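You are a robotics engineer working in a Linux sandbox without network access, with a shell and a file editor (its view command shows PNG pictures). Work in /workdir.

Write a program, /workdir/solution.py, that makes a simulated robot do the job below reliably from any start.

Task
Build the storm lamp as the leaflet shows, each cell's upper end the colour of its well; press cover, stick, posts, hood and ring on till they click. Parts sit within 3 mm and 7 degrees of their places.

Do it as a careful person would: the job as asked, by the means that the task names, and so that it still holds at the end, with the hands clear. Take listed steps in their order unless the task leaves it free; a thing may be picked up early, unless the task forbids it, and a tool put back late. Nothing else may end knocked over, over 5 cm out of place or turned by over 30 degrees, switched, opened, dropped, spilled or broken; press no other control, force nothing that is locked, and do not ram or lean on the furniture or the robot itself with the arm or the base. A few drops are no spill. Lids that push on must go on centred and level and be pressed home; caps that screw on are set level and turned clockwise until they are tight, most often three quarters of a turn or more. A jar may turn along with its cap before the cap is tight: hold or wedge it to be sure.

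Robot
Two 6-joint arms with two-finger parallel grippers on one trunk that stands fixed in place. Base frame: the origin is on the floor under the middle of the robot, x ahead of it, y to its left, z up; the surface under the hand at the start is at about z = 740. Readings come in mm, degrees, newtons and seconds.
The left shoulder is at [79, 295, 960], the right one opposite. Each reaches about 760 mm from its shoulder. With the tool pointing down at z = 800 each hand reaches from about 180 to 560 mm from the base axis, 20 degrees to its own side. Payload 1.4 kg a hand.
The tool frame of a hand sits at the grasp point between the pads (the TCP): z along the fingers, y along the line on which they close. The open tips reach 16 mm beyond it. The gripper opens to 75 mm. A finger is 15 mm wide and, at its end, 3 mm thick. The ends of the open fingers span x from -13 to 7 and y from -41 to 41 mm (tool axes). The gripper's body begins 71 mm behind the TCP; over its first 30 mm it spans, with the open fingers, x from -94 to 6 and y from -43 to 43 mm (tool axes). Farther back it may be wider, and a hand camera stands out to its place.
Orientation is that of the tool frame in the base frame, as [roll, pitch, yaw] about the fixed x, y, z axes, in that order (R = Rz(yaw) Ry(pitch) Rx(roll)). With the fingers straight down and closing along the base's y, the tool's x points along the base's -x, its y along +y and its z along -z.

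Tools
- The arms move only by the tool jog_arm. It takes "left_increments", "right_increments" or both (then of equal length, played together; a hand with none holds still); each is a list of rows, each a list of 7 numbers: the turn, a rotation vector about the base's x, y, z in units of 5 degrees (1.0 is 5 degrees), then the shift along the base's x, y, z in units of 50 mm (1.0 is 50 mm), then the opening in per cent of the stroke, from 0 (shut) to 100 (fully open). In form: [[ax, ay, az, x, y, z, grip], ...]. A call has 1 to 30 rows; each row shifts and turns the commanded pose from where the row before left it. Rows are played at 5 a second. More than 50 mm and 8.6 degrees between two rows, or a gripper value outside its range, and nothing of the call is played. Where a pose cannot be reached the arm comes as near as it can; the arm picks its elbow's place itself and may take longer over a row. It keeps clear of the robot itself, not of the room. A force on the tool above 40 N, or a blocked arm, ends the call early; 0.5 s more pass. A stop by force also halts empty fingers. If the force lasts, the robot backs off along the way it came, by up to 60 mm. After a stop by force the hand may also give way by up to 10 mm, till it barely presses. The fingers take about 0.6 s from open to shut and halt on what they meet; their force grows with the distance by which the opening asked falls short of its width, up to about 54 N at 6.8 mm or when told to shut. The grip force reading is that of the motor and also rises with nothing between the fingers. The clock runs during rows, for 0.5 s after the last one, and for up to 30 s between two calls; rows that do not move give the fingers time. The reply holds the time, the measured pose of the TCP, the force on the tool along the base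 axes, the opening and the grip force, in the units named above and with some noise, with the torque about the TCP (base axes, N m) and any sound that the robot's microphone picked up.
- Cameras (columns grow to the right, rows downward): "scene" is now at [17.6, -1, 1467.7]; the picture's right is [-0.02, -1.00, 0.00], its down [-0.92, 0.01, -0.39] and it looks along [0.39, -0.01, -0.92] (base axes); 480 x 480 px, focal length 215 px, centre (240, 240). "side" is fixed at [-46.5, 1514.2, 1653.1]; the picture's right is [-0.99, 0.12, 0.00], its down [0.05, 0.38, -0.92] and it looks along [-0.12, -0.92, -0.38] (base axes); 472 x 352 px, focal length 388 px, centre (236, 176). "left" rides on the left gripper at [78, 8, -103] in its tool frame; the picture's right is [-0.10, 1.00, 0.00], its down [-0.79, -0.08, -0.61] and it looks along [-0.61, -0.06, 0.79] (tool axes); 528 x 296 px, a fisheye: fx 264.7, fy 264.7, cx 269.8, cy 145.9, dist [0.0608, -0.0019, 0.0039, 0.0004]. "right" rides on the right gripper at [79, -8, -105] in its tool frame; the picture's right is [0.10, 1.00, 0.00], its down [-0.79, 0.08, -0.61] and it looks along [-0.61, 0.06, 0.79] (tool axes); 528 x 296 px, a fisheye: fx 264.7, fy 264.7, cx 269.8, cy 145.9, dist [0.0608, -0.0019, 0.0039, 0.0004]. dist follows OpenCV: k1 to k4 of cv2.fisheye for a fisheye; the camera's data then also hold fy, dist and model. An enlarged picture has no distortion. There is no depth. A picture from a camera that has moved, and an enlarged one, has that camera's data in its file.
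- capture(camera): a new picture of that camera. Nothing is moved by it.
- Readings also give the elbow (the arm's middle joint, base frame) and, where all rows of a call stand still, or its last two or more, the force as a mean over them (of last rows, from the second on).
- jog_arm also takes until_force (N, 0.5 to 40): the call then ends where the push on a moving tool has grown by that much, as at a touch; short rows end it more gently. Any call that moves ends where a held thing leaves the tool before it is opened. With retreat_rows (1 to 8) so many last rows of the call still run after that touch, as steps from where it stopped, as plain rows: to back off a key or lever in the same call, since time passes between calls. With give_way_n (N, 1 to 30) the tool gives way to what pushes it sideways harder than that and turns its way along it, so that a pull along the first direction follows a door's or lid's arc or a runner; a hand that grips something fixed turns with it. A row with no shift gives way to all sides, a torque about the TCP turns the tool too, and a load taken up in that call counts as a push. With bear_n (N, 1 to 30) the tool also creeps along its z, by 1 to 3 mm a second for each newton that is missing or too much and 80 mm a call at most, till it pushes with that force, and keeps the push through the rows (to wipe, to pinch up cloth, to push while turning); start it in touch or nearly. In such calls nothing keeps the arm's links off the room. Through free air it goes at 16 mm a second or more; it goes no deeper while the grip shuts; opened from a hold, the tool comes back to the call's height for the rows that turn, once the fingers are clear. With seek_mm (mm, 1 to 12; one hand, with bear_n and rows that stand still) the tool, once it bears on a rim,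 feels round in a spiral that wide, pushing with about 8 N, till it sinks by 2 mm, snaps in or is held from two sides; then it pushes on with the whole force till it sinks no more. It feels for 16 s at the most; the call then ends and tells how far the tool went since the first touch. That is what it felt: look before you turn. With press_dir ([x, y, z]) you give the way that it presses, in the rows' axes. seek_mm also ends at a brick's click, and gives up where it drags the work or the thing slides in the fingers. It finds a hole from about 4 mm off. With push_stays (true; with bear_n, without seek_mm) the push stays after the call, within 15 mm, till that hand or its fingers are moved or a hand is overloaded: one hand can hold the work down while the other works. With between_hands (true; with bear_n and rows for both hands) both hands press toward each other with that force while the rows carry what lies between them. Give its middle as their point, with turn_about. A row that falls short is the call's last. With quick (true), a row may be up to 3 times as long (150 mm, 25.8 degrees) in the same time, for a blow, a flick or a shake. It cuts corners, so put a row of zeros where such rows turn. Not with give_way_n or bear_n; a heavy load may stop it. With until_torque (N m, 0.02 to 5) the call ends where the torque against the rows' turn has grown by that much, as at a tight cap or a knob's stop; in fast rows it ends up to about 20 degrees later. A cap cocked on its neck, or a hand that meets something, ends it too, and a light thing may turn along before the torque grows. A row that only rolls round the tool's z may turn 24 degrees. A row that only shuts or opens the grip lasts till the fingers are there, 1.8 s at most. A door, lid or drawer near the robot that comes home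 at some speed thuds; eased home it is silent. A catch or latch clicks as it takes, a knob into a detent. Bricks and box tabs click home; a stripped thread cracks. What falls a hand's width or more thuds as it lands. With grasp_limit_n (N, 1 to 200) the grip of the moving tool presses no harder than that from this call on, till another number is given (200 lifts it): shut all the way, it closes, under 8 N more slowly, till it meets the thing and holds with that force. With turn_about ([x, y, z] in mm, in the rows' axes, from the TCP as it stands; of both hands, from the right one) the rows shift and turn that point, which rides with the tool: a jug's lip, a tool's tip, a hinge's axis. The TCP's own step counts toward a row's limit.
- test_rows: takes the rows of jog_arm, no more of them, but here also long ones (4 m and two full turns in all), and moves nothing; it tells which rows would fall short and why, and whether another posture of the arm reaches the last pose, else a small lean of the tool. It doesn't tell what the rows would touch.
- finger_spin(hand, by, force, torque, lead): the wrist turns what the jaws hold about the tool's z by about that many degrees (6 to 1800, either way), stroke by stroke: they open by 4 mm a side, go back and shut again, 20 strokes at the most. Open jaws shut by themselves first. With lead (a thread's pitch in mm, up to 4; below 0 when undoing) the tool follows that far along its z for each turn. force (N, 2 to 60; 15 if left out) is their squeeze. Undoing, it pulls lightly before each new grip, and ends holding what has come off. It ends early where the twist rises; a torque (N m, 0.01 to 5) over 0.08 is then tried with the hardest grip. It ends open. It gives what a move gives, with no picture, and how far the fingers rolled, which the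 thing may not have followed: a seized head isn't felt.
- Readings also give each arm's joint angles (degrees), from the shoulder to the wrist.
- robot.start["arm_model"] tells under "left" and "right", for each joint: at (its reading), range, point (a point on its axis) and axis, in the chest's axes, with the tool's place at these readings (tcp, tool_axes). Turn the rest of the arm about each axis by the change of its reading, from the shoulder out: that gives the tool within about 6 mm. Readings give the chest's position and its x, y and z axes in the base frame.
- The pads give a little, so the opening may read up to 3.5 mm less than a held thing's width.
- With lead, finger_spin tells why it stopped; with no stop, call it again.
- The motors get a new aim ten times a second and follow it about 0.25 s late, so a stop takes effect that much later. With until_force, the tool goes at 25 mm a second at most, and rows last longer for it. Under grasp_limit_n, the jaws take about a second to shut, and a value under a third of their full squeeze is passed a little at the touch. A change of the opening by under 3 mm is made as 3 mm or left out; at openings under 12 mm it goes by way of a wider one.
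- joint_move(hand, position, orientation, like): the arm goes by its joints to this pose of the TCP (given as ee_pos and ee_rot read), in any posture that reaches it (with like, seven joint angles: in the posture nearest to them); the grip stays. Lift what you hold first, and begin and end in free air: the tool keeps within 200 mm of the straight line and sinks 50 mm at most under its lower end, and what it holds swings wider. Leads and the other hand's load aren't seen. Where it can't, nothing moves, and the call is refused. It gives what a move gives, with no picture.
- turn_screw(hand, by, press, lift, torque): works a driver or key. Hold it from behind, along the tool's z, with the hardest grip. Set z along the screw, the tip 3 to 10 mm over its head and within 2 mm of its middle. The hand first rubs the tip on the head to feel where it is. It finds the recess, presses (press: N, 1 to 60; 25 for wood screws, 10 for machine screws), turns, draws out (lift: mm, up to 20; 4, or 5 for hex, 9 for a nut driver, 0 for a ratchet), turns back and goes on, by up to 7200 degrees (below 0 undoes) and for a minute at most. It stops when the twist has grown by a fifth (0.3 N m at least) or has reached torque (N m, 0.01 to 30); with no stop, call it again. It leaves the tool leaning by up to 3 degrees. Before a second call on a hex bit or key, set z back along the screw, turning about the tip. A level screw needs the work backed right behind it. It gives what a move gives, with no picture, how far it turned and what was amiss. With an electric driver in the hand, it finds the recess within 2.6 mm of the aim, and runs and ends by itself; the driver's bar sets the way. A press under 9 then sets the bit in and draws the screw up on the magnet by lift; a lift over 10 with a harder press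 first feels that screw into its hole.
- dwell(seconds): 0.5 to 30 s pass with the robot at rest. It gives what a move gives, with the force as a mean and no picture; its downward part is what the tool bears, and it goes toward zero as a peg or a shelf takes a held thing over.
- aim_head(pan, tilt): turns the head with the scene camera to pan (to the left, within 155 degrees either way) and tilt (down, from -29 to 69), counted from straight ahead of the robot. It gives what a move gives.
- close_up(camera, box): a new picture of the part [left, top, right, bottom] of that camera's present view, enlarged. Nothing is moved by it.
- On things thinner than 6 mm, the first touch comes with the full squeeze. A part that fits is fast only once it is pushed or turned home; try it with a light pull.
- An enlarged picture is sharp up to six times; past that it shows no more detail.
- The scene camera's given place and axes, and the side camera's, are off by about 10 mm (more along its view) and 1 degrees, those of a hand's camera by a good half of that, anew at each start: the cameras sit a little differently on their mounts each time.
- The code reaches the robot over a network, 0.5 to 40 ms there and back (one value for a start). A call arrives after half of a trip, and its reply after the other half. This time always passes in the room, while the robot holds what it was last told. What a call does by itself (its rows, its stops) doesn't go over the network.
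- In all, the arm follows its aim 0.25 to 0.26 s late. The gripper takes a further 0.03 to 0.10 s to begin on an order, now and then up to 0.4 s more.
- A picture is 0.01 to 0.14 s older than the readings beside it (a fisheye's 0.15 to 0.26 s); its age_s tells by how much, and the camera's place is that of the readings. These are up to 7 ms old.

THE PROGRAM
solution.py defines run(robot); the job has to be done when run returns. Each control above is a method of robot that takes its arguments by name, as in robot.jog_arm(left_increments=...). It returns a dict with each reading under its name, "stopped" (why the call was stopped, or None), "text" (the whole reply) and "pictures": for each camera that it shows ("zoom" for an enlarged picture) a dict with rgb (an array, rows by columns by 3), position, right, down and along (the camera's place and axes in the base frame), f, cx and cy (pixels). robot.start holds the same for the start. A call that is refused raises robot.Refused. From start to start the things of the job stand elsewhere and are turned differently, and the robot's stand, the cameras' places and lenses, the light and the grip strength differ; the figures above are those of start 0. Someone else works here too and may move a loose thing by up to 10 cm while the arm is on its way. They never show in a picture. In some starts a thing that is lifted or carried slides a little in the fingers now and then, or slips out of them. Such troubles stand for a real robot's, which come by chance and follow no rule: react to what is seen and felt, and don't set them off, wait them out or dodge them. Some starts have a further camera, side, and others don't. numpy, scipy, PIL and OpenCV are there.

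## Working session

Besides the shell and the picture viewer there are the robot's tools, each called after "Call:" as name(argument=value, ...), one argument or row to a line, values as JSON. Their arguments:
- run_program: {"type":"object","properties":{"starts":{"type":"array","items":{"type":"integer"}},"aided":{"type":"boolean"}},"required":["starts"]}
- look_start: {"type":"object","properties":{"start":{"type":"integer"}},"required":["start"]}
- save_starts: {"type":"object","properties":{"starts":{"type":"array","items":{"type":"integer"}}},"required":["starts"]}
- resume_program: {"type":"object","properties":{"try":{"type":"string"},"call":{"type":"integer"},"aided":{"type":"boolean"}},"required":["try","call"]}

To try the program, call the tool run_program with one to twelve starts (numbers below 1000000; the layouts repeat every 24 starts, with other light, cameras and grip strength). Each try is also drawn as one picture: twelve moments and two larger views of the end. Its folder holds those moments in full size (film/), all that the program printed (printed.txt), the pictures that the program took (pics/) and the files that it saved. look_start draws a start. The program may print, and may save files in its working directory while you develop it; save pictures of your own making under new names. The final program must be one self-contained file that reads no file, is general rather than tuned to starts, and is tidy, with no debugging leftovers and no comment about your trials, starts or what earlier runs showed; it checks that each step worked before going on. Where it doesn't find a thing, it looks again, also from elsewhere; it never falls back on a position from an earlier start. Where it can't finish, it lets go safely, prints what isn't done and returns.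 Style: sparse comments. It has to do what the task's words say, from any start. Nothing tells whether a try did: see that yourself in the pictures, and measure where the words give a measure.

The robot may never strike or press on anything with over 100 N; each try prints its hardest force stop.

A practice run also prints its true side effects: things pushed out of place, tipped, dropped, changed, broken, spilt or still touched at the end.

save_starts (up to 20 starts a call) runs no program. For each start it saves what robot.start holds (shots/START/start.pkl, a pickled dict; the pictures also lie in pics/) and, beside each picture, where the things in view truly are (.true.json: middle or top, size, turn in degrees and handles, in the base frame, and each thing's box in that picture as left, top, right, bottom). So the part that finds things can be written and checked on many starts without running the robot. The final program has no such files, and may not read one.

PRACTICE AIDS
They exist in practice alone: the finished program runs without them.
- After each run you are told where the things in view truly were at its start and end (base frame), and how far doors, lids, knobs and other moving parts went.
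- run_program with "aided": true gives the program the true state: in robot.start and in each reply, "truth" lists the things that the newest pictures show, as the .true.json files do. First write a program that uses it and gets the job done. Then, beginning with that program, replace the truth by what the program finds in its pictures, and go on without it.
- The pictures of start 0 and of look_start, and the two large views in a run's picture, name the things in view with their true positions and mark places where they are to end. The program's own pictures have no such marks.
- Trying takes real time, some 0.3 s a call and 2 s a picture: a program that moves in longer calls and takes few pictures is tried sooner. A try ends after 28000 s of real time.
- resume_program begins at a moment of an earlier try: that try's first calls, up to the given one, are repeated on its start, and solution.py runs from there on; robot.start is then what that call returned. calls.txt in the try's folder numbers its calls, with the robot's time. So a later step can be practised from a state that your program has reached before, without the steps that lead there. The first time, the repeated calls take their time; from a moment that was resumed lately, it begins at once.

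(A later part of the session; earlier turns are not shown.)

```bash
cd /workdir && cat src/f_arm.py src/g_room.py
```

```text
# ---------------------------------------------------------------- arms

JOINTS = [0, 1, 3, 4, 5, 6]
SQUARE = np.array([0.0, 0, 90, 90, 90, 0])
AXES = np.eye(3)[[2, 1, 1, 1, 0, 2]]
STIFFNESS = np.radians([80, 80, 80, 10, 10, 10])
FLEX = np.array([0, 0.05, -0.02, 0.43, 1.2, 0])
PLAY = np.array([0.17, 0.08, 0.03, 0.05, 0.09, 0.08])
SCATTER = np.array([0.12, 0.16, 0.17, 0.14, 0.12, 0.13])
DRIFT = 0.13
STROKE, TIP = 75.0, 14.0


def links(axes, points, angles):
    """How each link of a chain has moved when its joints have turned by these angles."""
    K = np.cross(np.eye(3), axes[:, None])
    a = np.radians(angles)[..., None, None]
    M = np.zeros(a.shape[:-2] + (4, 4))
    M[..., :3, :3] = np.eye(3) + np.sin(a) * K + (1 - np.cos(a)) * (K @ K)
    M[..., :3, 3] = points - (M[..., :3, :3] @ points[..., None])[..., 0]
    M[..., 3, 3] = 1
    for j in range(1, 6):
        M[..., j, :, :] = M[..., j - 1, :, :] @ M[..., j, :, :]
    return M


class Chain:
    """Kinematics from the shoulder; angles count from the posture with all axes square."""

    def __init__(self, start, side):
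        model = start["arm_model"][side]
        axes, points = unit(np.array(model["axis"])[JOINTS]), np.array(model["point"])[JOINTS]
        M = links(axes, points, SQUARE - np.array(model["at"])[JOINTS])
        self.signs = np.sign(np.einsum("jab,jb,ja->j", M[:, :3, :3], axes, AXES))
        self.low, self.high = np.sort((np.array(model["range"])[JOINTS].T - SQUARE) * self.signs, axis=0)
        self.shoulder = pose(p=points[0] + start["chest position"])
        self.points = np.array([apply(T, p) for T, p in zip(M, points)]) - points[0]
        self.points[4] = self.points[5] = self.points[5, 0], 0, self.points[4, 2]
        self.tool = pose(hand_axes(0), apply(M[5], model["tcp"]) - points[0])

    def pose(self, q):
        return links(AXES, self.points, q)[..., 5, :, :] @ self.tool

    def axes(self, q):
        M = links(AXES, self.points, q)
        return ((M[..., :3, :3] @ AXES[..., None])[..., 0],
                (M[..., :3, :3] @ self.points[..., None])[..., 0] + M[..., :3, 3], M[..., 5, :, :] @ self.tool)

    def rates(self, q, point=(0, 0, 0)):
        """Shift of a point of the tool, and the tool's turn, for a degree of each joint."""
        axes, points, T = self.axes(q)
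        return np.vstack([np.radians(np.cross(axes, apply(T, point) - points)).T, axes.T])

    def weight(self, q):
        """The torque of the arm's own weight on each joint."""
        axes, P, T = self.axes(q)
        P = np.moveaxis(P, -2, 0)
        loads = ((1, 12, (P[1] + P[2]) / 2), (2, 10, (P[2] + P[3]) / 2), (3, 7, P[4]),
                 (5, 8, (T @ [-30, 0, -100, 1])[..., :3]))
        return sum((np.arange(6) <= last) * (np.cross(np.moveaxis(centre - P, 0, -2), -force * UP) * axes).sum(-1)
                   for last, force, centre in loads) / 1000

    def angles(self, T):
        """Joint angles for tool poses; not a number where a pose is too far."""
        M = T @ inv(self.tool)
        wrist = M[..., :3, :3] @ self.points[4] + M[..., :3, 3]
        heading = np.arctan2(wrist[..., 1], wrist[..., 0])
        c, s = np.cos(heading)[..., None], np.sin(heading)[..., None]
        row0, row1 = c * M[..., 0, :3] + s * M[..., 1, :3], c * M[..., 1, :3] - s * M[..., 0, :3]
        pitch = np.arctan2(row0[..., 2], M[..., 2, 2])
        flat = self.points[:, 0] + 1j * self.points[:, 2]
        upper, fore, last = np.diff(flat[1:5])
        aim = np.hypot(wrist[..., 0], wrist[..., 1]) + 1j * wrist[..., 2] - flat[1] - last * np.exp(-1j * pitch)
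        with np.errstate(invalid="ignore"):
            bend = np.arccos((abs(aim) ** 2 - abs(upper) ** 2 - abs(fore) ** 2) / (2 * abs(upper) * abs(fore)))
            elbow = np.angle(fore / upper) + bend
            lift = np.angle((upper + fore * np.exp(-1j * elbow)) / aim)
        return np.degrees(np.stack([heading, lift, elbow, pitch - lift - elbow,
                                    -np.arcsin(np.clip(row1[..., 2], -1, 1)),
                                    np.arctan2(row1[..., 0], row1[..., 1])], -1))

    def slack(self, q):
        """Degrees to the nearest joint limit, or to the stretched elbow."""
        low = np.maximum(self.low, [-110, -90, -52, -90, -75, -180])
        return np.nan_to_num(np.minimum(q - low, self.high - q), nan=-99).min(-1)


class Arm(Body):
    """The true tool frame of one arm, and the driving of it against its friction."""

    def __init__(self, world, robot, side):
        self.robot, self.side, self.chain = robot, side, Chain(robot.start, side)
        stand = Body(world, "stand", None, nudge(self.chain.shoulder, [4, 0, -1, 0, -0.8, 0]), (7, 4, 3, 0.3, 0.3, 0.5))
        super().__init__(world, "hand", stand, np.eye(4), (1, 0.4, 0.4, 1.8, 2, 2) + (DRIFT,) * 6)
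        self.error = np.array([0, 0, 0.5] + [0.0] * 9)
        self.q, self.play, self.learnt = None, np.zeros(6), np.zeros((2, 6))
        self.read(robot.start)
        self.command, self.opening, self.load, self.snaps = self.read_pose, STROKE, None, 0
        self.mount = inv(self.read_pose) @ Picture(robot.start["pictures"][side]).read
        self.camera = Body(world, "camera", self, self.mount, (3.5, 3.5, 7, 0.6, 0.6, 0.6))

    def correct(self, d):
        self.error += d
        q = self.q + self.bias(self.q) + self.play
        self.T, J = self.chain.pose(q), self.chain.rates(q)
        self.rates = np.tile(np.vstack([self.T[:3, :3].T @ J[:3], self.T[:3, :3].T @ J[3:]]), 2)

    def bias(self, q):
        return self.error[:6] + self.error[6:] + FLEX * self.chain.weight(q)

    def read(self, reply, path=()):
        side, chain = self.side, self.chain
        self.read_pose = pose(Rotation.from_euler("xyz", reply[side + "_ee_rot"], degrees=True).as_matrix(),
                              reply[side + "_ee_pos"])
        self.width = reply[side + "_width"]
        self.force = np.array(reply.get(side + "_mean force", reply[side + "_contact_force"]))
        q = (np.array(reply[side + "_joint angles"])[JOINTS] - SQUARE) * chain.signs
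        q += np.linalg.pinv(chain.rates(q)[:3]) @ (self.read_pose - chain.shoulder @ chain.pose(q))[:3, 3]
        self.follow(q, path)

    def follow(self, q, path=()):
        """The joints have gone along a path to the readings q: take up their play and drift."""
        steps = np.diff([q if self.q is None else self.q, *path, q], axis=0)
        for d in steps:
            self.play = np.clip(self.play - d, -PLAY, PLAY)
        moved, P = np.abs(steps).sum(0), self.world.P
        keep, cols = np.exp(-moved / 15), np.arange(6, 12) + self.cols.start
        P[cols] *= keep[:, None]
        P[:, cols] *= keep
        P[cols, cols] += DRIFT ** 2 * (1 - keep ** 2) + 0.04 ** 2 * np.minimum(1, moved / 0.3)
        self.error[6:] *= keep
        self.q = q
        self.correct(0)

    def posture(self, T):
        """The joint readings at which the tool truly has these poses."""
        q = self.chain.angles(inv(self.parent.T) @ T)
        return q - self.bias(q) - self.play

    def pose_at(self, q):
        return self.parent.T @ self.chain.pose(q + self.bias(q) + self.play)

    def lag(self, q, way):
        """How far the command must lead joints that move this way (0: that are to rest)."""
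        weight = self.chain.weight(q)
        friction = [0.38, 0.3, 0.3, 0.55, 0.64, 0.66] + np.abs(weight) * [0, 0.12, 0.125, 0.3, 0.2, 0.2]
        sag = [0, -0.07, -0.1, 0.12, 0, 0] + weight * [0, -0.01, -0.02, -0.23, -0.97, -0.3]
        return sag + self.learnt[0] + way * (friction + self.learnt[1])

    def rows(self, commands):
        """The rows that take the commanded pose through these joint commands."""
        rows, last = [], self.command
        for T in self.chain.shoulder @ self.chain.pose(np.array(commands)):
            shift, spin = T[:3, 3] - last[:3, 3], turn_of(T[:3, :3] @ last[:3, :3].T)
            n = int(max(norm(shift) / 48, norm(spin) / 8.3)) + 1
            rows += [[*map(float, spin / n / 5), *map(float, shift / n / 50), self.opening / STROKE * 100]] * n
            last = T
        return rows, last

    def commands(self, path, push=None):
        steps = np.diff([self.q, *path], axis=0)
        ways = np.sign(steps) * (np.abs(steps).sum(0) > 0.06)
        commands = np.array(path) + self.lag(np.array(path), ways)
        if push:
            force, point = push
            torque = np.degrees(self.chain.rates(path[-1], point)[:3].T @ force) / 1000
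            commands += np.linspace(0, 1, len(path) + 1)[1:, None] * torque / STIFFNESS
        return commands, ways[-1]

    def allowed(self, path):
        """Whether the robot's own check lets the arm take this path."""
        commands = self.commands(path)[0]
        rows = self.rows(commands[::-1][::len(path) // 24 + 1][::-1])[0]
        return "every row" in self.robot.test_rows(**{self.side + "_increments": rows[:30]})["text"]

    def jog(self, rows, path=(), **options):
        """Play rows; returns the reply's text, and whether all of them were played."""
        text = ""
        for i in range(0, len(rows), 30):
            reply = self.robot.jog_arm(**{self.side + "_increments": rows[i:i + 30]}, **options)
            text += reply["text"]
            whole = not reply["stopped"] and "out of reach" not in reply["text"]
            if not whole:
                break
        self.read(reply, path if whole else ())
        self.snaps += "snap" in text
        if not whole:
            self.command = self.read_pose
        if self.load is not None and self.opening == 0 and self.width < GRIPS[self.load.kind][0] / 2 - 1:
            part, self.load = self.load, None
            part.attach(None)
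            raise Astray(part)
        return text, whole

    def drive(self, path, push=None, learn=True):
        """Follow a path of joint readings, at its end with a force on a point of the tool."""
        commands, way = self.commands(path, push)
        ease = [] if push else [path[-1] + self.lag(path[-1], 0)]
        rows, self.command = self.rows([*commands, *[commands[-1]] * 3, *ease])
        text, whole = self.jog(rows, path)
        if not whole and not push:
            raise Trouble("the %s arm was stopped" % self.side)
        if learn and not push:
            short = np.clip(path[-1] - self.q, -0.8, 0.8) * np.abs(way)
            self.learnt = np.clip(self.learnt + [0.2 * short, 0.15 * short * way], -0.9, 0.9)
        return text

    def relax(self):
        self.drive([self.q] * 2, learn=False)

    def straight(self, T, pace=6):
        """The path of a straight move of the tool to T, at pace mm a row."""
        here = self.place()
        d = gap(here, T)
        n = int(max(norm(d[:3]) / pace, norm(d[3:]) / 4)) + 2
        path = self.posture(np.array([nudge(here, d * (k + 1) / n) for k in range(n)]))
        if self.chain.slack(path).min() < min(1, self.chain.slack(self.q) - 0.5):
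            raise Trouble("out of the %s arm's reach" % self.side)
        return path

    def move(self, T, pace=6, **options):
        return self.drive(self.straight(T, pace), **options)

    def trim(self, T, point, slack, tries=5):
        """Bring a point of the tool onto its place at T by the fewest joints; slack per axis in mm and degrees."""
        for attempt in range(tries + 1):
            here = self.place()
            miss = np.r_[apply(T, point) - apply(here, point), turn_of(T[:3, :3] @ here[:3, :3].T)] / slack
            if norm(miss) < 1 or attempt == tries:
                return attempt
            J, options = self.chain.rates(self.q, point) / np.array(slack)[:, None], []
            for use in itertools.product((0, 1), repeat=6):
                A = J * use
                d = np.linalg.solve(A.T @ A + 0.02 * np.eye(6), A.T @ miss)
                if any(use) and (np.abs(d) > 0.07).sum() == sum(use):
                    options.append((norm(miss - A @ d) ** 2 + ((A * SCATTER) ** 2).sum(), d))
            if not options:
                return attempt
            d = min(options, key=lambda option: option[0])[1]
            d += (self.play + np.sign(d) * PLAY) * (d != 0)
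            self.drive([self.q + d / 2, self.q + d])

    def grip(self, opening, force=200):
        self.opening = min(opening, STROKE)
        self.jog([[0] * 6 + [self.opening / STROKE * 100]] * (7 if opening == 0 else 4), grasp_limit_n=force)


# ---------------------------------------------------------------- keeping clear

# Balls that cover a finger (z, thickness, the x of each), the gripper and the links (link, x, z, radius).
FINGER = ((12.5, 3.2, (5.5, 1, -3.8)), (7, 4.5, (4.2, -2.5, -9.5)), (1, 6, (2.5, -6, -15)), (-8, 8.5, (1, -11, -22)),
          (-18, 12, (0, -15, -29)), (-30, 16, (-2, -20, -38)), (-45, 22, (-4, -28, -52)), (-60, 26, (-6, -32, -58, -80)))
GRIPPER = ([(x, y, -86, 22) for x in (-12, -44, -76) for y in (-28, 0, 28)] + [(-44, 0, z, 34) for z in (-120, -160)]
           + [(87, 0, -113, 28), (50, 0, -125, 16), (15, 0, -128, 16)])
LINKS = ([(1, 20, z, 48) for z in (120, 180, 240, 305)] + [(2, x, 365, 46) for x in (60, 110, 160, 210, 265)]
         + [(3, 305, 335, 34), (3, 333, 291, 40), (4, 265, 310, 34)])


def hidden_by_robot(eyes, points):
    """Whether the robot's plate is in the line from each eye to each point."""
    return eyes[..., 0] + (points - eyes)[..., 0] * np.clip((895 - eyes[..., 2]) / (points - eyes)[..., 2], 0, 1) < 160


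def prism(T, x, y, length, width, radius, low, high):
    return inv(T @ at(x, y, (low + high) / 2)), np.array([length, width, (high - low) / 2]), radius


def bulk(body, T=None):
    return [prism(body.place() if T is None else T, *piece) for piece in BULK[body.kind]]


def distances(points, prisms):
    """From each point to the nearest prism."""
    best = np.full(points.shape[:-1], 200.0)
    for T, half, radius in prisms:
        d = np.abs(points @ T[:3, :3].T + T[:3, 3]) - half
        flat = np.hypot(np.maximum(d[..., 0], 0), np.maximum(d[..., 1], 0))
        flat += np.minimum(np.maximum(d[..., 0], d[..., 1]), 0) - radius
        best = np.minimum(best, np.hypot(np.maximum(flat, 0), np.maximum(d[..., 2], 0))
                          + np.minimum(np.maximum(flat, d[..., 2]), 0))
    return best


def hand_balls(opening):
    return np.array([(x, s * (opening + thick) / 2, z, thick / 2) for z, thick, xs in FINGER for x in xs for s in (1, -1)]
                    + GRIPPER)


OPEN_HAND = np.array([ball + [0, 0, 0, 12 * (ball[0] < 10)] for ball in hand_balls(STROKE) if ball[3] > 4])


def part_balls(kind, T):
    balls = []
    for x, y, length, _, radius, low, high in BULK[kind]:
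        r = min(radius, 5, (high - low) / 2)
        around = np.arange(0, 2 * np.pi, 2 * np.pi / max(1, int(radius / 3) * (radius > r) + 3 * (radius > r)))
        balls += [(x + dx + (radius - r) * np.cos(a), y + (radius - r) * np.sin(a), z, r)
                  for z in np.linspace(low + r, high - r, int((high - low) / 22) + 2)
                  for a in around for dx in {-length, length}]
    balls = np.array(balls)
    return np.c_[apply(T, balls[:, :3]), balls[:, 3]]


def arm_balls(arm, q, held=None):
    """Centres in the room, and radii, of the balls that cover an arm in these postures."""
    if held is None:
        held = hand_balls(max(arm.width, arm.opening))
        if arm.load is not None:
            held = np.vstack([held, part_balls(arm.load.kind, arm.load.T)])
    M = arm.parent.T @ links(AXES, arm.chain.points, q + arm.error[:6])
    hand = np.swapaxes((M[..., 5, :, :] @ arm.chain.tool)[..., :3, :] @ np.c_[held[:, :3], np.ones(len(held))].T, -1, -2)
    rest = np.stack([(M[..., link, :3, :] @ [x, 0, z, 1]) for link, x, z, _ in LINKS], -2)
    return np.concatenate([hand, rest], -2), np.r_[held[:, 3], [ball[3] for ball in LINKS]]


def apart(balls, others):
    """Room between two arms; the robot itself keeps all but their fingers well apart."""
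    (A, a), (B, b) = balls, others
    A, a, B, b = A[..., a > 4, :], a[a > 4], B[b > 4], b[b > 4]
    d = np.sqrt(np.maximum((A ** 2).sum(-1)[..., None] + (B ** 2).sum(-1) - 2 * A @ B.T, 0))
    return (d - (a + 8 * (a > 15))[:, None] - b - 8 * (b > 15)).min((-1, -2))


def even_path(chain, corners, pace):
    """Postures along straight joint moves, about pace mm apart, closer at the ends; and the length."""
    fine = np.vstack([np.linspace(a, b, 12)[:-1] for a, b in zip(corners, corners[1:])] + [corners[-1]])
    steps = np.maximum(np.linalg.norm(np.diff(chain.pose(fine)[:, :3, 3], axis=0), axis=1),
                       6 * np.abs(np.diff(fine, axis=0)).max(1))
    s = np.r_[0, np.cumsum(steps + 1e-6)]
    t = np.linspace(0, 1, int(1.3 * s[-1] / pace) + 4)
    t = (t - 0.6 * np.sin(2 * np.pi * t) / (2 * np.pi)) * s[-1]
    return np.stack([np.interp(t, s, joint) for joint in fine.T], 1), s[-1]


class Room:
    """The arms, the parts and the furniture, and safe ways between them."""

    def __init__(self, robot):
        self.robot, self.world = robot, World()
        self.arms = [Arm(self.world, robot, side) for side in ("left", "right")]
        self.parts, self.area, self.todo, self.whim = [], None, None, 0.01
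        self.furnish()
        self.random = np.random.default_rng(0)

    def other(self, arm):
        return self.arms[arm is self.arms[0]]

    def furnish(self):
        """The table and the robot; the leaflet and its neighbours behind the parts; whatever is beside them."""
        self.furniture = [prism(at(), 500, 0, 1500, 1500, 0, TABLE - 200, TABLE), prism(at(), -50, 0, 200, 400, 0, 830, 893),
                          prism(at(), 10, 0, 0, 0, 45, 893, 1500)]
        if self.area is None:
            self.furniture += [prism(at(), 500, 0, 1500, 1500, 0, TABLE, TABLE + 140),
                               prism(at(), 650, 0, 200, 1500, 0, TABLE, 1020)]
            return
        (_, right), (far, left) = self.area.min(0), self.area.max(0)
        foot = at(far + 18, self.get("board")[0].place()[1, 3] - 155, TABLE)
        self.furniture += [prism(foot @ pose(turn([0, 36, 0])), 50, 0, 52, 250, 0, 0, 330)]
        self.furniture += [prism(foot, 100, y, 100, 400, 0, 0, 268) for y in (585, -585)]
        self.furniture += [prism(at(z=TABLE), 400, y, 400, 200, 0, 0, 85) for y in (left + 235, right - 235)]

    def get(self, *kinds):
        return [part for part in self.parts if part.kind in kinds]

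    def obstacles(self, *skip):
        return self.furniture + [piece for part in self.parts if part not in skip and part.parent not in self.arms
                                 for piece in bulk(part)]

    def clearance(self, arm, q, obstacles, held=None):
        """Room to the obstacles, and to the margin that the robot keeps between an open hand and its own body."""
        centres, radii = arm_balls(arm, q, held)
        room = (distances(centres, obstacles) - radii).min(-1)
        centres, radii = arm_balls(arm, q, OPEN_HAND)
        body = [prism(arm.parent.T, 0, 0, 0, 0, 56, 0, 120), prism(at(), -50, 0, 200, 400, 0, 830, 893)]
        return np.minimum(room, (distances(centres, body) - radii)[..., :len(OPEN_HAND)].min(-1))

    def elbow_room(self, arm, q, held=None):
        other = self.other(arm)
        return apart(arm_balls(arm, q, held), arm_balls(other, other.q))

    def raised(self, arm, q, height):
        """A posture that holds the tool higher, leaning and drawn in where it must be."""
        T = arm.pose_at(q)
        out = turn([0, 0, q[0]])
        for lean, back in ((0, 0), (10, 10), (20, 20), (30, 30), (45, 40), (60, 50)):
            high = arm.posture(pose(turn(-lean * out[:, 1]) @ T[:3, :3], T[:3, 3] + height * UP - back * out[:, 0]))
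            if arm.chain.slack(high) > 5:
                return high
        return q

    def routes(self, arm, goal):
        heights = (0, 35, 70, 110, 160)
        ups, downs = ([q] + [self.raised(arm, q, h) for h in heights[1:]] for q in (arm.q, goal))
        ways = [[arm.q, up, down, goal] for up in ups for down in downs]
        yield from sorted(ways, key=lambda way: even_path(arm.chain, way, 100)[1])
        for count in range(300):
            up, down = (side[self.random.integers(4)] for side in (ups, downs))
            vias = up + (down - up) * np.sort(self.random.random(1 + count % 2))[:, None]
            vias += self.random.normal([0, -12, -5, -10, 0, 0], [18, 15, 15, 20, 12, 20], vias.shape)
            if arm.chain.slack(vias).min() > 5:
                yield [arm.q, up, *vias, down, goal]

    def plan_travel(self, arm, goal):
        """A clear path, with room to spare and over the tops of loose parts if there is one."""
        obstacles, found = self.obstacles(), []
        for count, corners in enumerate(self.routes(arm, goal)):
            path, length = even_path(arm.chain, corners, 12)
            centres, radii = arm_balls(arm, path)
            room = np.minimum(self.clearance(arm, path, obstacles), self.elbow_room(arm, path))
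            low = (centres[..., 2] - radii).min(-1)

            def lack(have, most, rate, axes):
                ends = [have[end] + rate * np.linalg.norm((centres - centres[end])[:, 0, :axes], axis=1) for end in (0, -1)]
                return max(0, (np.minimum(most, np.minimum(*ends)) - have).max() - 2)

            if lack(room, 9, 0.1, 3) == 0:
                risk = 40 * lack(room, 22, 0.3, 3) + 10 * lack(low, TABLE + 95, 0.8, 2)
                found.append((length + risk, count, corners))
                if risk < 30 or count > 30 and len(found) > 5:
                    break
        for _, _, corners in sorted(found)[:4]:
            path = even_path(arm.chain, corners, 36)[0][1:]
            if arm.allowed(path):
                return path

    def travel(self, arm, goal, *later):
        """Take an arm to a posture, first parking the other one if it is in the way there or later."""
        path = self.plan_travel(arm, goal) if self.elbow_room(arm, np.array([goal, *later])).min() > 5 else None
        if path is None:
            self.park(self.other(arm))
            path = self.plan_travel(arm, goal)
        if path is None:
            raise Trouble("no clear way for the %s arm" % arm.side)
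        arm.drive(path)

    def park(self, arm):
        out = np.sign(arm.parent.T[1, 3])
        for heading in (10, -10, 30):
            goal = np.array([out * heading, 0, -8, -20, 0, 0])
            path = self.plan_travel(arm, goal)
            if path is not None:
                return arm.drive(path)
        raise Trouble("the %s arm cannot get out of the way" % arm.side)
```

```bash
cd /workdir && cat src/h_eyes.py src/i_find.py
```

```text
# ---------------------------------------------------------------- looking

class Eyes(Room):
    """Pictures of the hand cameras, fitted into the filter."""

    def __init__(self, robot):
        super().__init__(robot)
        self.lens = {}
        rest = robot.dwell(seconds=2)
        for arm in self.arms:
            arm.read(rest)
            self.lens[arm] = Picture(robot.capture(camera=arm.side)["pictures"][arm.side])
            arm.mount = arm.camera.T = inv(arm.chain.shoulder @ arm.chain.pose(arm.q)) @ self.lens[arm].read

    def picture(self, arm, point=None, radius=0):
        """The whole view, or an enlarged one of radius mm round a point of the room."""
        if point is None:
            pic = Picture(self.robot.capture(camera=arm.side)["pictures"][arm.side])
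        else:
            lens, P = self.lens[arm], apply(inv(arm.camera.place()), point)
            half = int(np.clip(lens.f * np.arctan(radius / norm(P)), 44, 147))
            x, y = np.clip(lens.pixel(P), half, lens.limit - half).astype(int).tolist()
            reply = self.robot.close_up(camera=arm.side, box=[x - half, y - half, x + half, y + half])
            pic = Picture(reply["pictures"]["zoom"])
        arm.follow(arm.chain.angles(inv(arm.chain.shoulder) @ pic.read @ inv(arm.mount)))
        pic.arm = arm
        return pic

    def scenery(self, camera, *skip):
        """What may hide a part from a camera."""
        things = [(part.shape, part.place(camera)) for part in self.parts if part not in skip]
        things.append((SHAPES["robot"], inv(camera.place())))
        return things + [(hand_shape(round(arm.width), True), arm.place(camera)) for arm in self.arms if arm not in skip]

    def match(self, pic, shape, T, doubt, others):
        """The best fit of a shape near the pose T; None where the picture should not show it."""
        edges = Edges(pic, shape, T, others)
        if len(edges.u) < 14:
            return None
        J = edges.rates()
        blur, start = np.sqrt(((J @ doubt) * J).sum(1).mean()), T
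        if blur > 3.5:
            draws = self.random.multivariate_normal(np.zeros(6), doubt, int(min(24, 2 * blur)))
            guesses = [T] + [nudge(T, 1.3 * d) for d in draws]
            start = search(pic, shape, guesses, 2.5 * blur * edges.mm, others)[0][1]
        return refine(pic, shape, T, np.linalg.inv(6 * doubt), others, np.clip(1.5 * blur, 2, 4), start)

    def sense(self, pic, body, least=0.15):
        """Fit one body in a picture and correct the filter. Returns the score, or None if it is out of view."""
        camera, is_hand = pic.arm.camera, body in self.arms
        shape = hand_shape(round(body.width), False) if is_hand else body.shape
        T, others = body.place(camera), self.scenery(camera, body)
        sight = self.match(pic, shape, T, body.doubt(camera) + variance([0.6, 0.6, 0.6, 0.4, 0.4, 0.4]), others)
        if sight is None:
            return None
        if sight.score < 0.22 and not is_hand:
            wider = self.match(pic, shape, T, body.doubt(camera) + variance([2.5, 2.5, 2.5, 2, 2, 2]), others)
            sight = wider if wider.score > 1.25 * sight.score else sight
        if sight.score >= least:
            self.take_in(pic, body, sight)
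        self.note(pic, body, shape, T, sight)
        return sight.score

    def take_in(self, pic, body, sight):
        """Correct the filter by a fit; a clear fit in an unexpected place means that the part has moved."""
        camera, line = pic.arm.camera, inv(sight.T)[:3, 3]
        error = variance([0.15, 0.15, 0.15, 0.2, 0.2, 0.2]) * (9 if body in self.arms else 1)
        error[:3, :3] += np.outer(line, line) * 0.007 ** 2
        info = np.linalg.solve(np.eye(6) + sight.info @ error, sight.info)
        sight.surprise = body.surprise(camera, sight.T, info)
        if sight.surprise > 20 and sight.score > 0.24 and body not in self.arms:
            level = body.level()
            moved = np.abs(gap(body.place(camera) @ level, sight.T @ level))
            body.loosen(moved * (1 if body.parent else [1, 1, 0, 0, 0, 1]), level)
        body.observe(camera, sight.T, info / max(1, body.surprise(camera, sight.T, info) / 20))

    def note(self, *args):
        pass

    def say(self, *words):
        pass

    def look(self, arm, point, radius, *bodies, least=0.15):
        pic = self.picture(arm, point, radius)
        return [self.sense(pic, body, least) for body in bodies]

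    def visible(self, arm, T, points):
        """What share of the points the arm's camera sees from each pose of the tool."""
        other, cameras = self.other(arm), T @ arm.camera.T
        eyes, rays = cameras[:, None, :3, 3], points - cameras[:, None, :3, 3]
        seen = self.lens[arm].shows(self.lens[arm].pixel(rays @ cameras[:, :3, :3]), 8) & ~hidden_by_robot(eyes, points)
        own = hand_shape(round(arm.opening), True).cast(arm.camera.T[:3, 3], unit(rays @ T[:, :3, :3]).reshape(-1, 3))[0]
        seen &= np.isinf(own).reshape(seen.shape)
        centres, radii = arm_balls(other, other.q, hand_balls(other.width))
        lengths, offsets = np.linalg.norm(rays, axis=2), centres - eyes
        along = unit(rays) @ np.swapaxes(offsets, 1, 2)
        seen &= ~(((offsets ** 2).sum(2)[:, None] - along ** 2 < radii ** 2) & (along < lengths[..., None])).any(2)
        return seen.mean(1)

    def viewpoints(self, arm, points, distance, side=None, later=()):
        """Clear postures from which the arm's camera sees these points, best first.

        With side, it looks across that direction; later are postures that the other arm will take.
        """
        n, draw, other, middle = 4000, self.random.uniform, self.other(arm), points.mean(0)
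        heading = np.degrees(np.arctan2(*(middle - arm.parent.T[:3, 3])[1::-1]))
        R = Rotation.from_euler("ZY", np.c_[heading + draw(-100, 100, n), draw(-50, 20, n)], degrees=True).as_matrix()
        T = np.tile(np.eye(4), (n, 1, 1))
        T[:, :3, :3] = R = R @ hand_axes(0)
        sights = unit(np.c_[-np.tan(np.radians(draw(20, 48, n))), draw(-0.9, 0.9, n), np.ones(n)])
        reach = distance * draw(1, 2, n)
        T[:, :3, 3] = middle - (R @ (arm.mount[:3, 3] + sights * reach[:, None])[..., None])[..., 0]
        q = arm.posture(T)
        ok = arm.chain.slack(q) > 6
        q, T, reach = q[ok], T[ok], reach[ok]
        lines = unit(middle - (T @ arm.camera.T)[:, :3, 3])
        cost = reach / distance + np.abs(q - arm.q).max(1) / 150 + 5 * (1 - self.visible(arm, T, points))
        if side is None:
            cost += 3 * (lines[:, 2] + 0.87) ** 2
        else:
            cost += 2 * (lines @ unit(side * [1, 1, 0])) ** 2 + 6 * (lines[:, 2] + 0.42) ** 2
        found, hand = [], hand_balls(arm.opening)
        for batch in np.array_split(np.argsort(cost), len(q) // 150 + 1):
            balls = arm_balls(arm, q[batch], hand)
            room = np.min([self.clearance(arm, q[batch], self.obstacles(), hand)]
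                          + [apart(balls, arm_balls(other, p)) - 5 for p in (other.q, *later)], axis=0)
            found += [(cost[i] + max(0, 28 - r) / 15, i) for i, r in zip(batch, room) if r > 12]
            if len(found) > 20:
                break
        self.say("view", len(found), min(found)[0] if found else None)
        return [q[i] for _, i in sorted(found)]

    def view(self, arm, points, distance, side=None, later=()):
        arm.opening = 4
        for q in self.viewpoints(arm, np.array(points), distance, side, later)[:3]:
            path = self.plan_travel(arm, q)
            if path is not None:
                arm.drive(path)
                return True
        return False


# ---------------------------------------------------------------- finding the parts

SPOTS = np.array([(x, y) for y in (-120, 40, 200, -280, 360, -440) for x in (390, 230, 550)], float)


def patch(spot, half=80):
    return np.array([[spot[0] + x, spot[1] + y, TABLE + 20] for x in (-half, 0, half) for y in (-half, 0, half)])


def overlap(kind, T, other):
    balls = part_balls(kind, T)
    return (distances(np.vstack([balls[:, :3], apply(T, SHAPES[kind].middle)]), bulk(other))).min() < 0


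class Finder(Eyes):
    """The search for the parts on the table."""

    def nearer(self, point):
        return self.arms[int(point[1] < 0)]

    def explore(self, spots, swap=False):
        """Visit spots of the table in turn; yields an enlarged picture of each."""
        spots = list(map(tuple, spots))
        while spots:
            arm = self.nearer(spots[0])
            if abs(spots[0][1]) < 200:
                arm = self.other(arm) if swap else arm
                if abs(self.other(arm).place()[1, 3]) < 250:
                    self.park(self.other(arm))
            self.view(arm, patch(spots[0]), 300)
            eye = arm.camera.place()[:3, 3]
            for spot in spots[:1] + [spot for spot in spots[1:] if norm(eye[:2] - spot) < eye[2] - TABLE
                                     and self.visible(arm, arm.place()[None], patch(spot))[0] > 0.85]:
                spots.remove(spot)
                yield spot, self.picture(arm, [*spot, TABLE + 20], 150)

    def over_board(self, point):
        return any(distances(np.array([*point[:2], TABLE + 5]), bulk(board)) < 0 for board in self.get("board"))

    def sightings(self, pic, spot, kind, rest, others, span=1):
        """The likeliest places near a spot for a part that rests in this way: (merit, sight, pose on the table)."""
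        shape, camera, lying = SHAPES[kind], pic.arm.camera, tilt_of(rest) > 45
        middle, eye = apply(rest, shape.middle), camera.place()[:3, 3]
        yaws = range(0, 360, 24) if lying else {"board": (-10, 0, 10), "base": (0, 22, 45, 67)}.get(kind, (0,))

        def stood(point, yaw):
            height = self.over_board(point) * (18 if lying else {"board": 0, "post": 9}.get(kind, 5))
            return at(*point[:2], TABLE + height, yaw) @ rest

        def slide(point, yaws, reach):
            guesses = [inv(camera.place()) @ stood(point, yaw) for yaw in yaws]
            if Edges(pic, shape, guesses[0], others, 12).share < 0.45:
                return 0, point, 0
            score, T = search(pic, shape, guesses, reach, others)[0]
            T = camera.place() @ T
            ray = apply(T, shape.middle) - eye
            height = apply(stood(point, 0), shape.middle)[2]
            return score, eye + ray * (height - eye[2]) / ray[2] - middle, yaw_of(T @ inv(rest))

        steps = np.arange(-span, span + 1) * 70
        rough, found = [slide(np.add(spot, d), yaws, 42) for d in itertools.product(steps, steps)], []
        for score, point, yaw in sorted(rough, key=lambda r: -r[0])[:3]:
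            if score < 0.04 or any(norm(point[:2] - T[:2, 3]) < 15 for _, _, T in found):
                continue
            fine = yaw + np.arange(-12, 13, 3) if lying or kind == "board" else range(0, 360, 6) if kind in KEYED else (0,)
            T = stood(*slide(point, fine, 10)[1:])
            D = inv(camera.place()) @ T
            A, B = adjoint(inv(D)), adjoint(pose(T[:3, :3].T, shape.middle))
            doubt = A @ camera.doubt() @ A.T + B @ variance([4, 4, 2, 1, 1, 5]) @ B.T
            sight = refine(pic, shape, D, np.linalg.inv(doubt), others)
            share = Edges(pic, shape, sight.T, others).share
            found.append((sight.score * min(1, share / 0.75), sight, T))
        return found

    def admit(self, pic, kind, merit, sight, T):
        """Take a sighting into the map, unless something better explains that place."""
        rivals = [part for part in self.parts if "board" not in (kind, part.kind) and overlap(kind, T, part)
                  or kind == part.kind and norm(gap(part.T, T)[:3]) < (1000 if kind == "board" else 42)]
        part = next((part for part in rivals if part.kind == kind and abs(gap(part.T, T)[3:]).max() < 10
                     and norm(gap(part.T, T)[:3]) < 42), None)
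        if any(rival.merit > merit for rival in rivals if rival is not part):
            return
        self.parts = [one for one in self.parts if one not in rivals]
        part = part or Body(self.world, kind, None, T, [0] * 6)
        if part not in rivals or part.merit < min(merit, 0.4):
            self.stand(part, T, 20)
        part.merit = max(part.merit, merit)
        self.parts.append(part)
        if merit > 0.4:
            self.take_in(pic, part, sight)

    def stand(self, part, T, spread):
        part.put(None, T, [0] * 6)
        loose = 3 if self.over_board(T[:3, 3]) and part.kind != "board" or tilt_of(T) > 45 else 0.2
        part.loosen([spread, spread, loose / 2, loose, loose, 6], part.level())

    def scan(self, pic, spot, kinds):
        finds = []
        for kind in kinds:
            others = self.scenery(pic.arm.camera, *[part for part in self.parts if kind == "board" or part.kind != "board"])
            rest = LYING[kind] if kind == "ring" else at()
            finds += [(kind, *find) for find in self.sightings(pic, spot, kind, rest, others, 1 + (kind == "board"))]
        for find in sorted(finds, key=lambda find: -find[1]):
            if find[1] > 0.24:
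                self.admit(pic, *find)

    def missing(self):
        return [kind for kind, count in COUNTS.items() if len(self.get(kind)) < count]

    def survey(self):
        """Find all the parts, and look again from elsewhere for those that are missing."""
        for arm in self.arms:
            arm.grip(40)
            self.look(arm, apply(arm.place(), -10 * UP), 65, arm)
        sure = []
        for attempt, shift in enumerate(((0, 0), (-50, 70), (60, -70), (0, 0))):
            for spot, pic in self.explore(SPOTS + shift, attempt % 2):
                self.scan(pic, spot, self.missing() if attempt else COUNTS)
                if attempt and not self.missing():
                    break
            self.say("survey", [(part.kind, round(part.merit, 2)) for part in self.parts])
            for kind, count in COUNTS.items():
                for part in sorted(self.get(kind), key=lambda part: -part.merit):
                    doubtful = part.merit < 0.3 or kind in ("base", "cover", "ring")
                    if part not in sure and (sum(one.kind == kind for one in sure) == count
                                             or doubtful and not self.inspect(part)):
                        self.parts.remove(part)
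                    elif part not in sure:
                        sure.append(part)
            if not self.missing():
                return self.chart()
        raise Trouble("not found: " + ", ".join(self.missing()))

    def chart(self):
        """Add what stands in the board, and bound the work area."""
        board, = self.get("board")
        self.root, = self.get("base")
        self.area = np.vstack([part_balls(part.kind, part.T)[:, :2] for part in self.parts if part is not board]
                              + [apply(board.T, box((-125, 125), (-65, 65), (0,)))[:, :2]])
        for kind, (x, y, _, z) in zip(("post", "post", "stick"), (HOLES[4], HOLES[5], HOLES[7])):
            self.parts.append(Body(self.world, kind, board, at(x, y, z), [0.5, 0.5, 0.5, 1, 1, 1]))
            self.parts[-1].attach(None)
        self.furnish()

    def close_looks(self, points, size):
        """Yields enlarged pictures of some points of the room, each from another side."""
        middle = np.mean(points, axis=0)
        for attempt in range(4):
            arm = self.nearer(middle)
            arm = self.other(arm) if attempt % 2 and abs(middle[1]) < 200 else arm
            if abs(middle[1]) < 200 and abs(self.other(arm).place()[1, 3]) < 250:
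                self.park(self.other(arm))
            if self.view(arm, points, 200 + size, self.random.normal(size=3) if attempt > 1 else None):
                yield self.picture(arm, middle, size + 40)

    def inspect(self, part):
        """Make sure of a loose part from close by, and of which way round it is."""
        shape, T = part.shape, part.place()
        middle = apply(T, shape.middle)
        rest = LYING[part.kind] if tilt_of(T) > 45 else at()
        for pic in self.close_looks(patch(middle, shape.size), shape.size):
            finds = self.sightings(pic, middle[:2], part.kind, rest, self.scenery(pic.arm.camera, part), 0)
            self.say("inspect", part.kind, [round(find[0], 2) for find in finds])
            if finds and finds[0][0] > 0.27:
                part.merit, sight, T = finds[0]
                self.stand(part, T, 10)
                self.take_in(pic, part, sight)
                if part.kind not in MARKS or self.read_marks(pic, part):
                    return True
        return False

    def read_marks(self, pic, part):
        """Turn the base or the cover to where its key or arrow shows, and read the wells' colours."""
        camera, (mark, period) = pic.arm.camera, MARKS[part.kind]
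        others, scores = self.scenery(camera, part), {}
        for yaw in range(0, 360, period):
            T = part.place(camera) @ at(yaw=yaw)
            sight = refine(pic, mark, T, [0.3] * 5 + [1], others + [(part.shape, T)], 2)
            scores[yaw] = sight.score
        second, best = sorted(scores, key=scores.get)[-2:]
        self.say("marks", part.kind, {k: round(v, 2) for k, v in scores.items()})
        if scores[best] < max(0.25, scores[second] + 0.15):
            return False
        part.attach(None, at(yaw=best))
        if part.kind == "base":
            around = np.radians(np.arange(0, 360, 10))
            rim = np.c_[14.5 * np.cos(around), 14.5 * np.sin(around), 33.7 + 0 * around]
            pixels = [pic.pixel(apply(part.place(camera) @ at(x, y), rim)).clip(0, pic.limit).astype(int) for x, y in WELLS]
            red = np.array([pic.kinds[u[:, 1], u[:, 0], STUFF["R"]].mean() for u in pixels])
            self.say("wells", red * 10)
            if np.diff(np.sort(red))[1] < 0.12:
                return False
            self.wells = ["R" if value > np.median(red) else "K" for value in red]
            part.shape = base_shape(self.wells)
        return True

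    def find(self, part):
        """Look for a part that has moved or fallen, from where it last was outwards."""
        kind, last = part.kind, apply(part.place(), part.shape.middle)[:2]
        rests = [rest for rest in (at(), LYING.get(kind))[kind == "ring":] if rest is not None]
        low, high = self.area.min(0) - 110, self.area.max(0) + 110
        self.parts.remove(part)
        try:
            for attempt, shift in enumerate(((0, 0), (-50, 70))):
                spots = sorted([s for s in SPOTS + shift if (s > low).all() and (s < high).all()], key=lambda s: norm(s - last))
                for spot, pic in self.explore([last] + spots, attempt):
                    others = self.scenery(pic.arm.camera)
                    finds = [find for rest in rests for find in self.sightings(pic, spot, kind, rest, others)
                             if not any(overlap(kind, find[2], one) for one in self.parts if one.kind != "board")]
                    merit, sight, T = max(finds, key=lambda find: find[0], default=(0, None, None))
                    self.say("find", kind, spot, merit)
                    if merit > 0.26:
                        self.stand(part, T, 10)
                        if self.inspect(part):
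                            return
            raise Trouble("the %s is lost" % kind)
        finally:
            self.parts.append(part)
```

```bash
cd /workdir && cat src/j_job.py
```

```text
# ---------------------------------------------------------------- handling

PAD = np.array([0.5, 0, 10])
TIPS = np.array([[7, 0, TIP], [-4.7, 0, TIP]])
LEANS = (10, 0, 20, -10, 30, -20, 40, -30, 50)
YAWS = np.arange(0, 360, 15)


def lifted(T, height):
    return at(z=height) @ T


def top_of(kind):
    return max(piece[-1] for piece in BULK[kind])


def grasp(kind, yaw, lean):
    """The tool's pose in the frame of a part that it holds."""
    R = hand_axes(yaw, lean)
    return pose(R, (GRIPS[kind][1] + ((PAD - TIPS) @ R[2]).max()) * UP - R @ PAD)


def grasps(kind, T):
    """Ways to take a part that stands or lies at T, in groups: how unusual the lean is, and the poses."""
    if tilt_of(T) < 45:
        return [(((lean - 8) / 20) ** 2, [grasp(kind, yaw, lean) for yaw in YAWS]) for lean in LEANS]
    yaw = np.degrees(np.arctan2(-T[2, 1], -T[2, 0]))
    floor = (apply(T, SHAPES[kind].middle) - apply(LYING[kind], SHAPES[kind].middle))[2]
    tools = [T @ grasp(kind, yaw + back, sign * lean) for back, sign in ((0, 1), (180, -1))
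             for lean in (56, 63, 70, 78, 90, 102, 114)]
    return [(0, [inv(T) @ lifted(tool, max(0, floor + 1.5 - apply(tool, TIPS)[:, 2].min()))]) for tool in tools]


def rise_of(kind, T):
    """How far over its grasp the open hand is clear of a part."""
    return top_of(kind) - GRIPS[kind][1] + 25 if tilt_of(T) < 45 else GRIPS[kind][0] * (kind != "ring") / 2 + 35


def in_fingers(part):
    return inv(part.T) @ pose(p=PAD)


class Hands(Finder):
    """Taking loose parts and setting them down."""

    def costs(self, arm, poses, rise, opening, obstacles, pressed=False):
        """How awkward each pose is, with the straight way up from it; infinite where it cannot be had."""
        poses = np.array(poses)
        q = arm.posture(np.stack([lifted(poses, h) for h in (0, rise / 2, rise)], 1))
        slack = arm.chain.slack(q).min(1)
        cost, ok = np.full(len(poses), np.inf), slack > 4
        if ok.any():
            q, poses = q[ok], poses[ok]
            room = self.clearance(arm, q, obstacles, hand_balls(opening)).min(1)
            cost[ok] = (np.maximum(0, 16 - slack[ok]) / 6) ** 2 + (np.maximum(0, 7 - room) / 3) ** 2 + (q[:, 0, 5] / 80) ** 2
            cost[ok] += np.where(room < 0, np.inf, 0)
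            cost[ok] += 8 * hidden_by_robot((poses @ arm.mount)[:, :3, 3], poses[:, :3, 3] - 20 * UP)
            if pressed:
                cost[ok] += [min(6, (norm(np.degrees(arm.chain.rates(one[0])[2, 3:])) / 50) ** 2) for one in q]
        return cost + self.random.exponential(self.whim, len(cost))

    def plan(self, part, T, targets, high, pressed=False):
        """The best way to take a part from T to one of the targets: cost, arm, grasp, which target."""
        kind, best, obstacles = part.kind, (np.inf, None, None, None), self.obstacles(part)
        width = GRIPS[kind][0]
        for arm, (unusual, group) in itertools.product(self.arms, grasps(kind, T)):
            take = unusual + self.costs(arm, T @ np.array(group), rise_of(kind, T), min(STROKE, width + 22), obstacles)
            usable = np.flatnonzero(take < best[0]) if kind in KEYED else [take.argmin()] * int(take.min() < best[0])
            pairs = list(itertools.product(usable, range(len(targets))))
            if pairs:
                total = take[[i for i, _ in pairs]] + self.costs(arm, [targets[j] @ group[i] for i, j in pairs], high,
                                                                 width + 6, obstacles, pressed)
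                if total.min() < best[0]:
                    i, j = pairs[total.argmin()]
                    best = total.min(), arm, group[i], j
        return best

    def sites(self, part, count):
        """Poses of a part, as it rests now, on free places among those where the parts were laid out."""
        T, radius = part.place(), part.shape.size if tilt_of(part.place()) > 45 else part.shape.radius
        rest = at(*-apply(T, part.shape.middle)[:2]) @ T
        rest[2, 3] = (LYING[part.kind][2, 3] if tilt_of(T) > 45 else 0) + TABLE
        points = self.random.uniform(self.area.min(0), self.area.max(0), (3000, 2))
        sides = ConvexHull(self.area).equations
        room = distances(np.c_[points, np.full(len(points), TABLE + 15)], self.obstacles(part)[1:])
        room = np.minimum(room, 30 - (points @ sides[:, :2].T + sides[:, 2]).max(1)) - radius
        points = points[room > min(35, np.sort(room)[-60])]
        return [at(*point, 0, self.random.uniform(0, 360)) @ rest for point in points[:count]]

    def pick(self, arm, part, G):
        kind = part.kind
        width, _, squeeze = GRIPS[kind]
        rise = rise_of(kind, part.place())
        arm.opening = min(STROKE, width + 22)
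        self.travel(arm, arm.posture(lifted(part.place() @ G, rise)), arm.posture(part.place() @ G))
        self.check_neighbours(arm, part)
        for height in (rise, rise - 20, 0):
            if height < rise:
                arm.move(lifted(part.place() @ G, height))
            part.loosen([1, 1, 0, 0, 0, 1], part.level())
            if not self.sees(arm, part, 18):
                raise Astray(part)
            arm.trim(lifted(part.place() @ G, height), PAD, [1.5, 1.5, 4 if height else 1.2, 1.5, 1.5, 3], 3)
        part.origin = part.place()
        arm.grip(0, squeeze)
        self.say("width", arm.width)
        if not width - 5 < arm.width < width + 3:
            raise Astray(part)
        T = part.place(arm)
        pad = apply(inv(T), PAD)[2] * UP
        R = swing(T[:3, 2], T[:3, 2] * [1, 0, 1]) @ T[:3, :3]
        T = pose(R, apply(T, pad) * [1, 0, 1] - R @ pad)
        part.put(arm, T, [1, 0.5, 1, 1, 2, 2], inv(T) @ pose(p=PAD))
        arm.load = part
        arm.move(lifted(arm.place(), 36), 4)
        self.check_hold(arm)

    def sees(self, arm, part, margin):
        score, = self.look(arm, apply(part.place(), part.shape.middle), part.shape.size + margin, part)
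        return score is not None and score > 0.15

    def check_neighbours(self, arm, part):
        """Someone may have moved a thing into the hand's way."""
        pic = self.picture(arm)
        for one in self.parts:
            if one is not part and one.parent is None and one.kind not in ("board", "post", "stick"):
                edges = Edges(pic, one.shape, one.place(arm.camera), self.scenery(arm.camera, one))
                if norm(one.T[:3, 3] - part.place()[:3, 3]) < 230 and edges.share > 0.6:
                    if (self.sense(pic, one, 0.3) or 0) < 0.18 and not self.sees(arm, one, 30):
                        raise Astray(one)

    def check_hold(self, arm):
        """See how the part sits in the fingers, where it may have slid."""
        part = arm.load
        for spread in (1, 4):
            part.loosen(spread * np.array([1, 0.2, 1.5, 0.5, 3, 2]), in_fingers(part))
            score, = self.look(arm, apply(part.place(), part.shape.middle), part.shape.size + 10 * spread, part, least=0.22)
            if score is not None and score > 0.22:
                return
        raise Trouble("the %s sits badly in the fingers" % part.kind)

    def release(self, arm, parent):
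        part, arm.load = arm.load, None
        part.attach(parent)
        part.loosen([0.7, 0.7, 1, 1, 1, 1])
        arm.grip(GRIPS[part.kind][0] + 10)
        self.back_off(arm, rise_of(part.kind, part.place()) - 5)

    def back_off(self, arm, height):
        for share in (1, 0.6, 0.3):
            try:
                return arm.move(lifted(arm.place(), share * height), 4)
            except Trouble:
                pass

    def set_down(self, arm, T):
        part = arm.load

        def aim(height):
            return lifted(T, height) @ inv(part.T)

        self.travel(arm, arm.posture(aim(36)), arm.posture(aim(0)))
        self.check_hold(arm)
        arm.move(aim(18), 4)
        arm.trim(aim(18), part.T[:3, 3], [0.8, 0.8, 3, 1, 1, 3], 3)
        arm.move(aim(-2), 3, learn=False)
        self.release(arm, None)
        self.stand(part, T, 3)
        if not self.sees(arm, part, 25):
            raise Astray(part)
```

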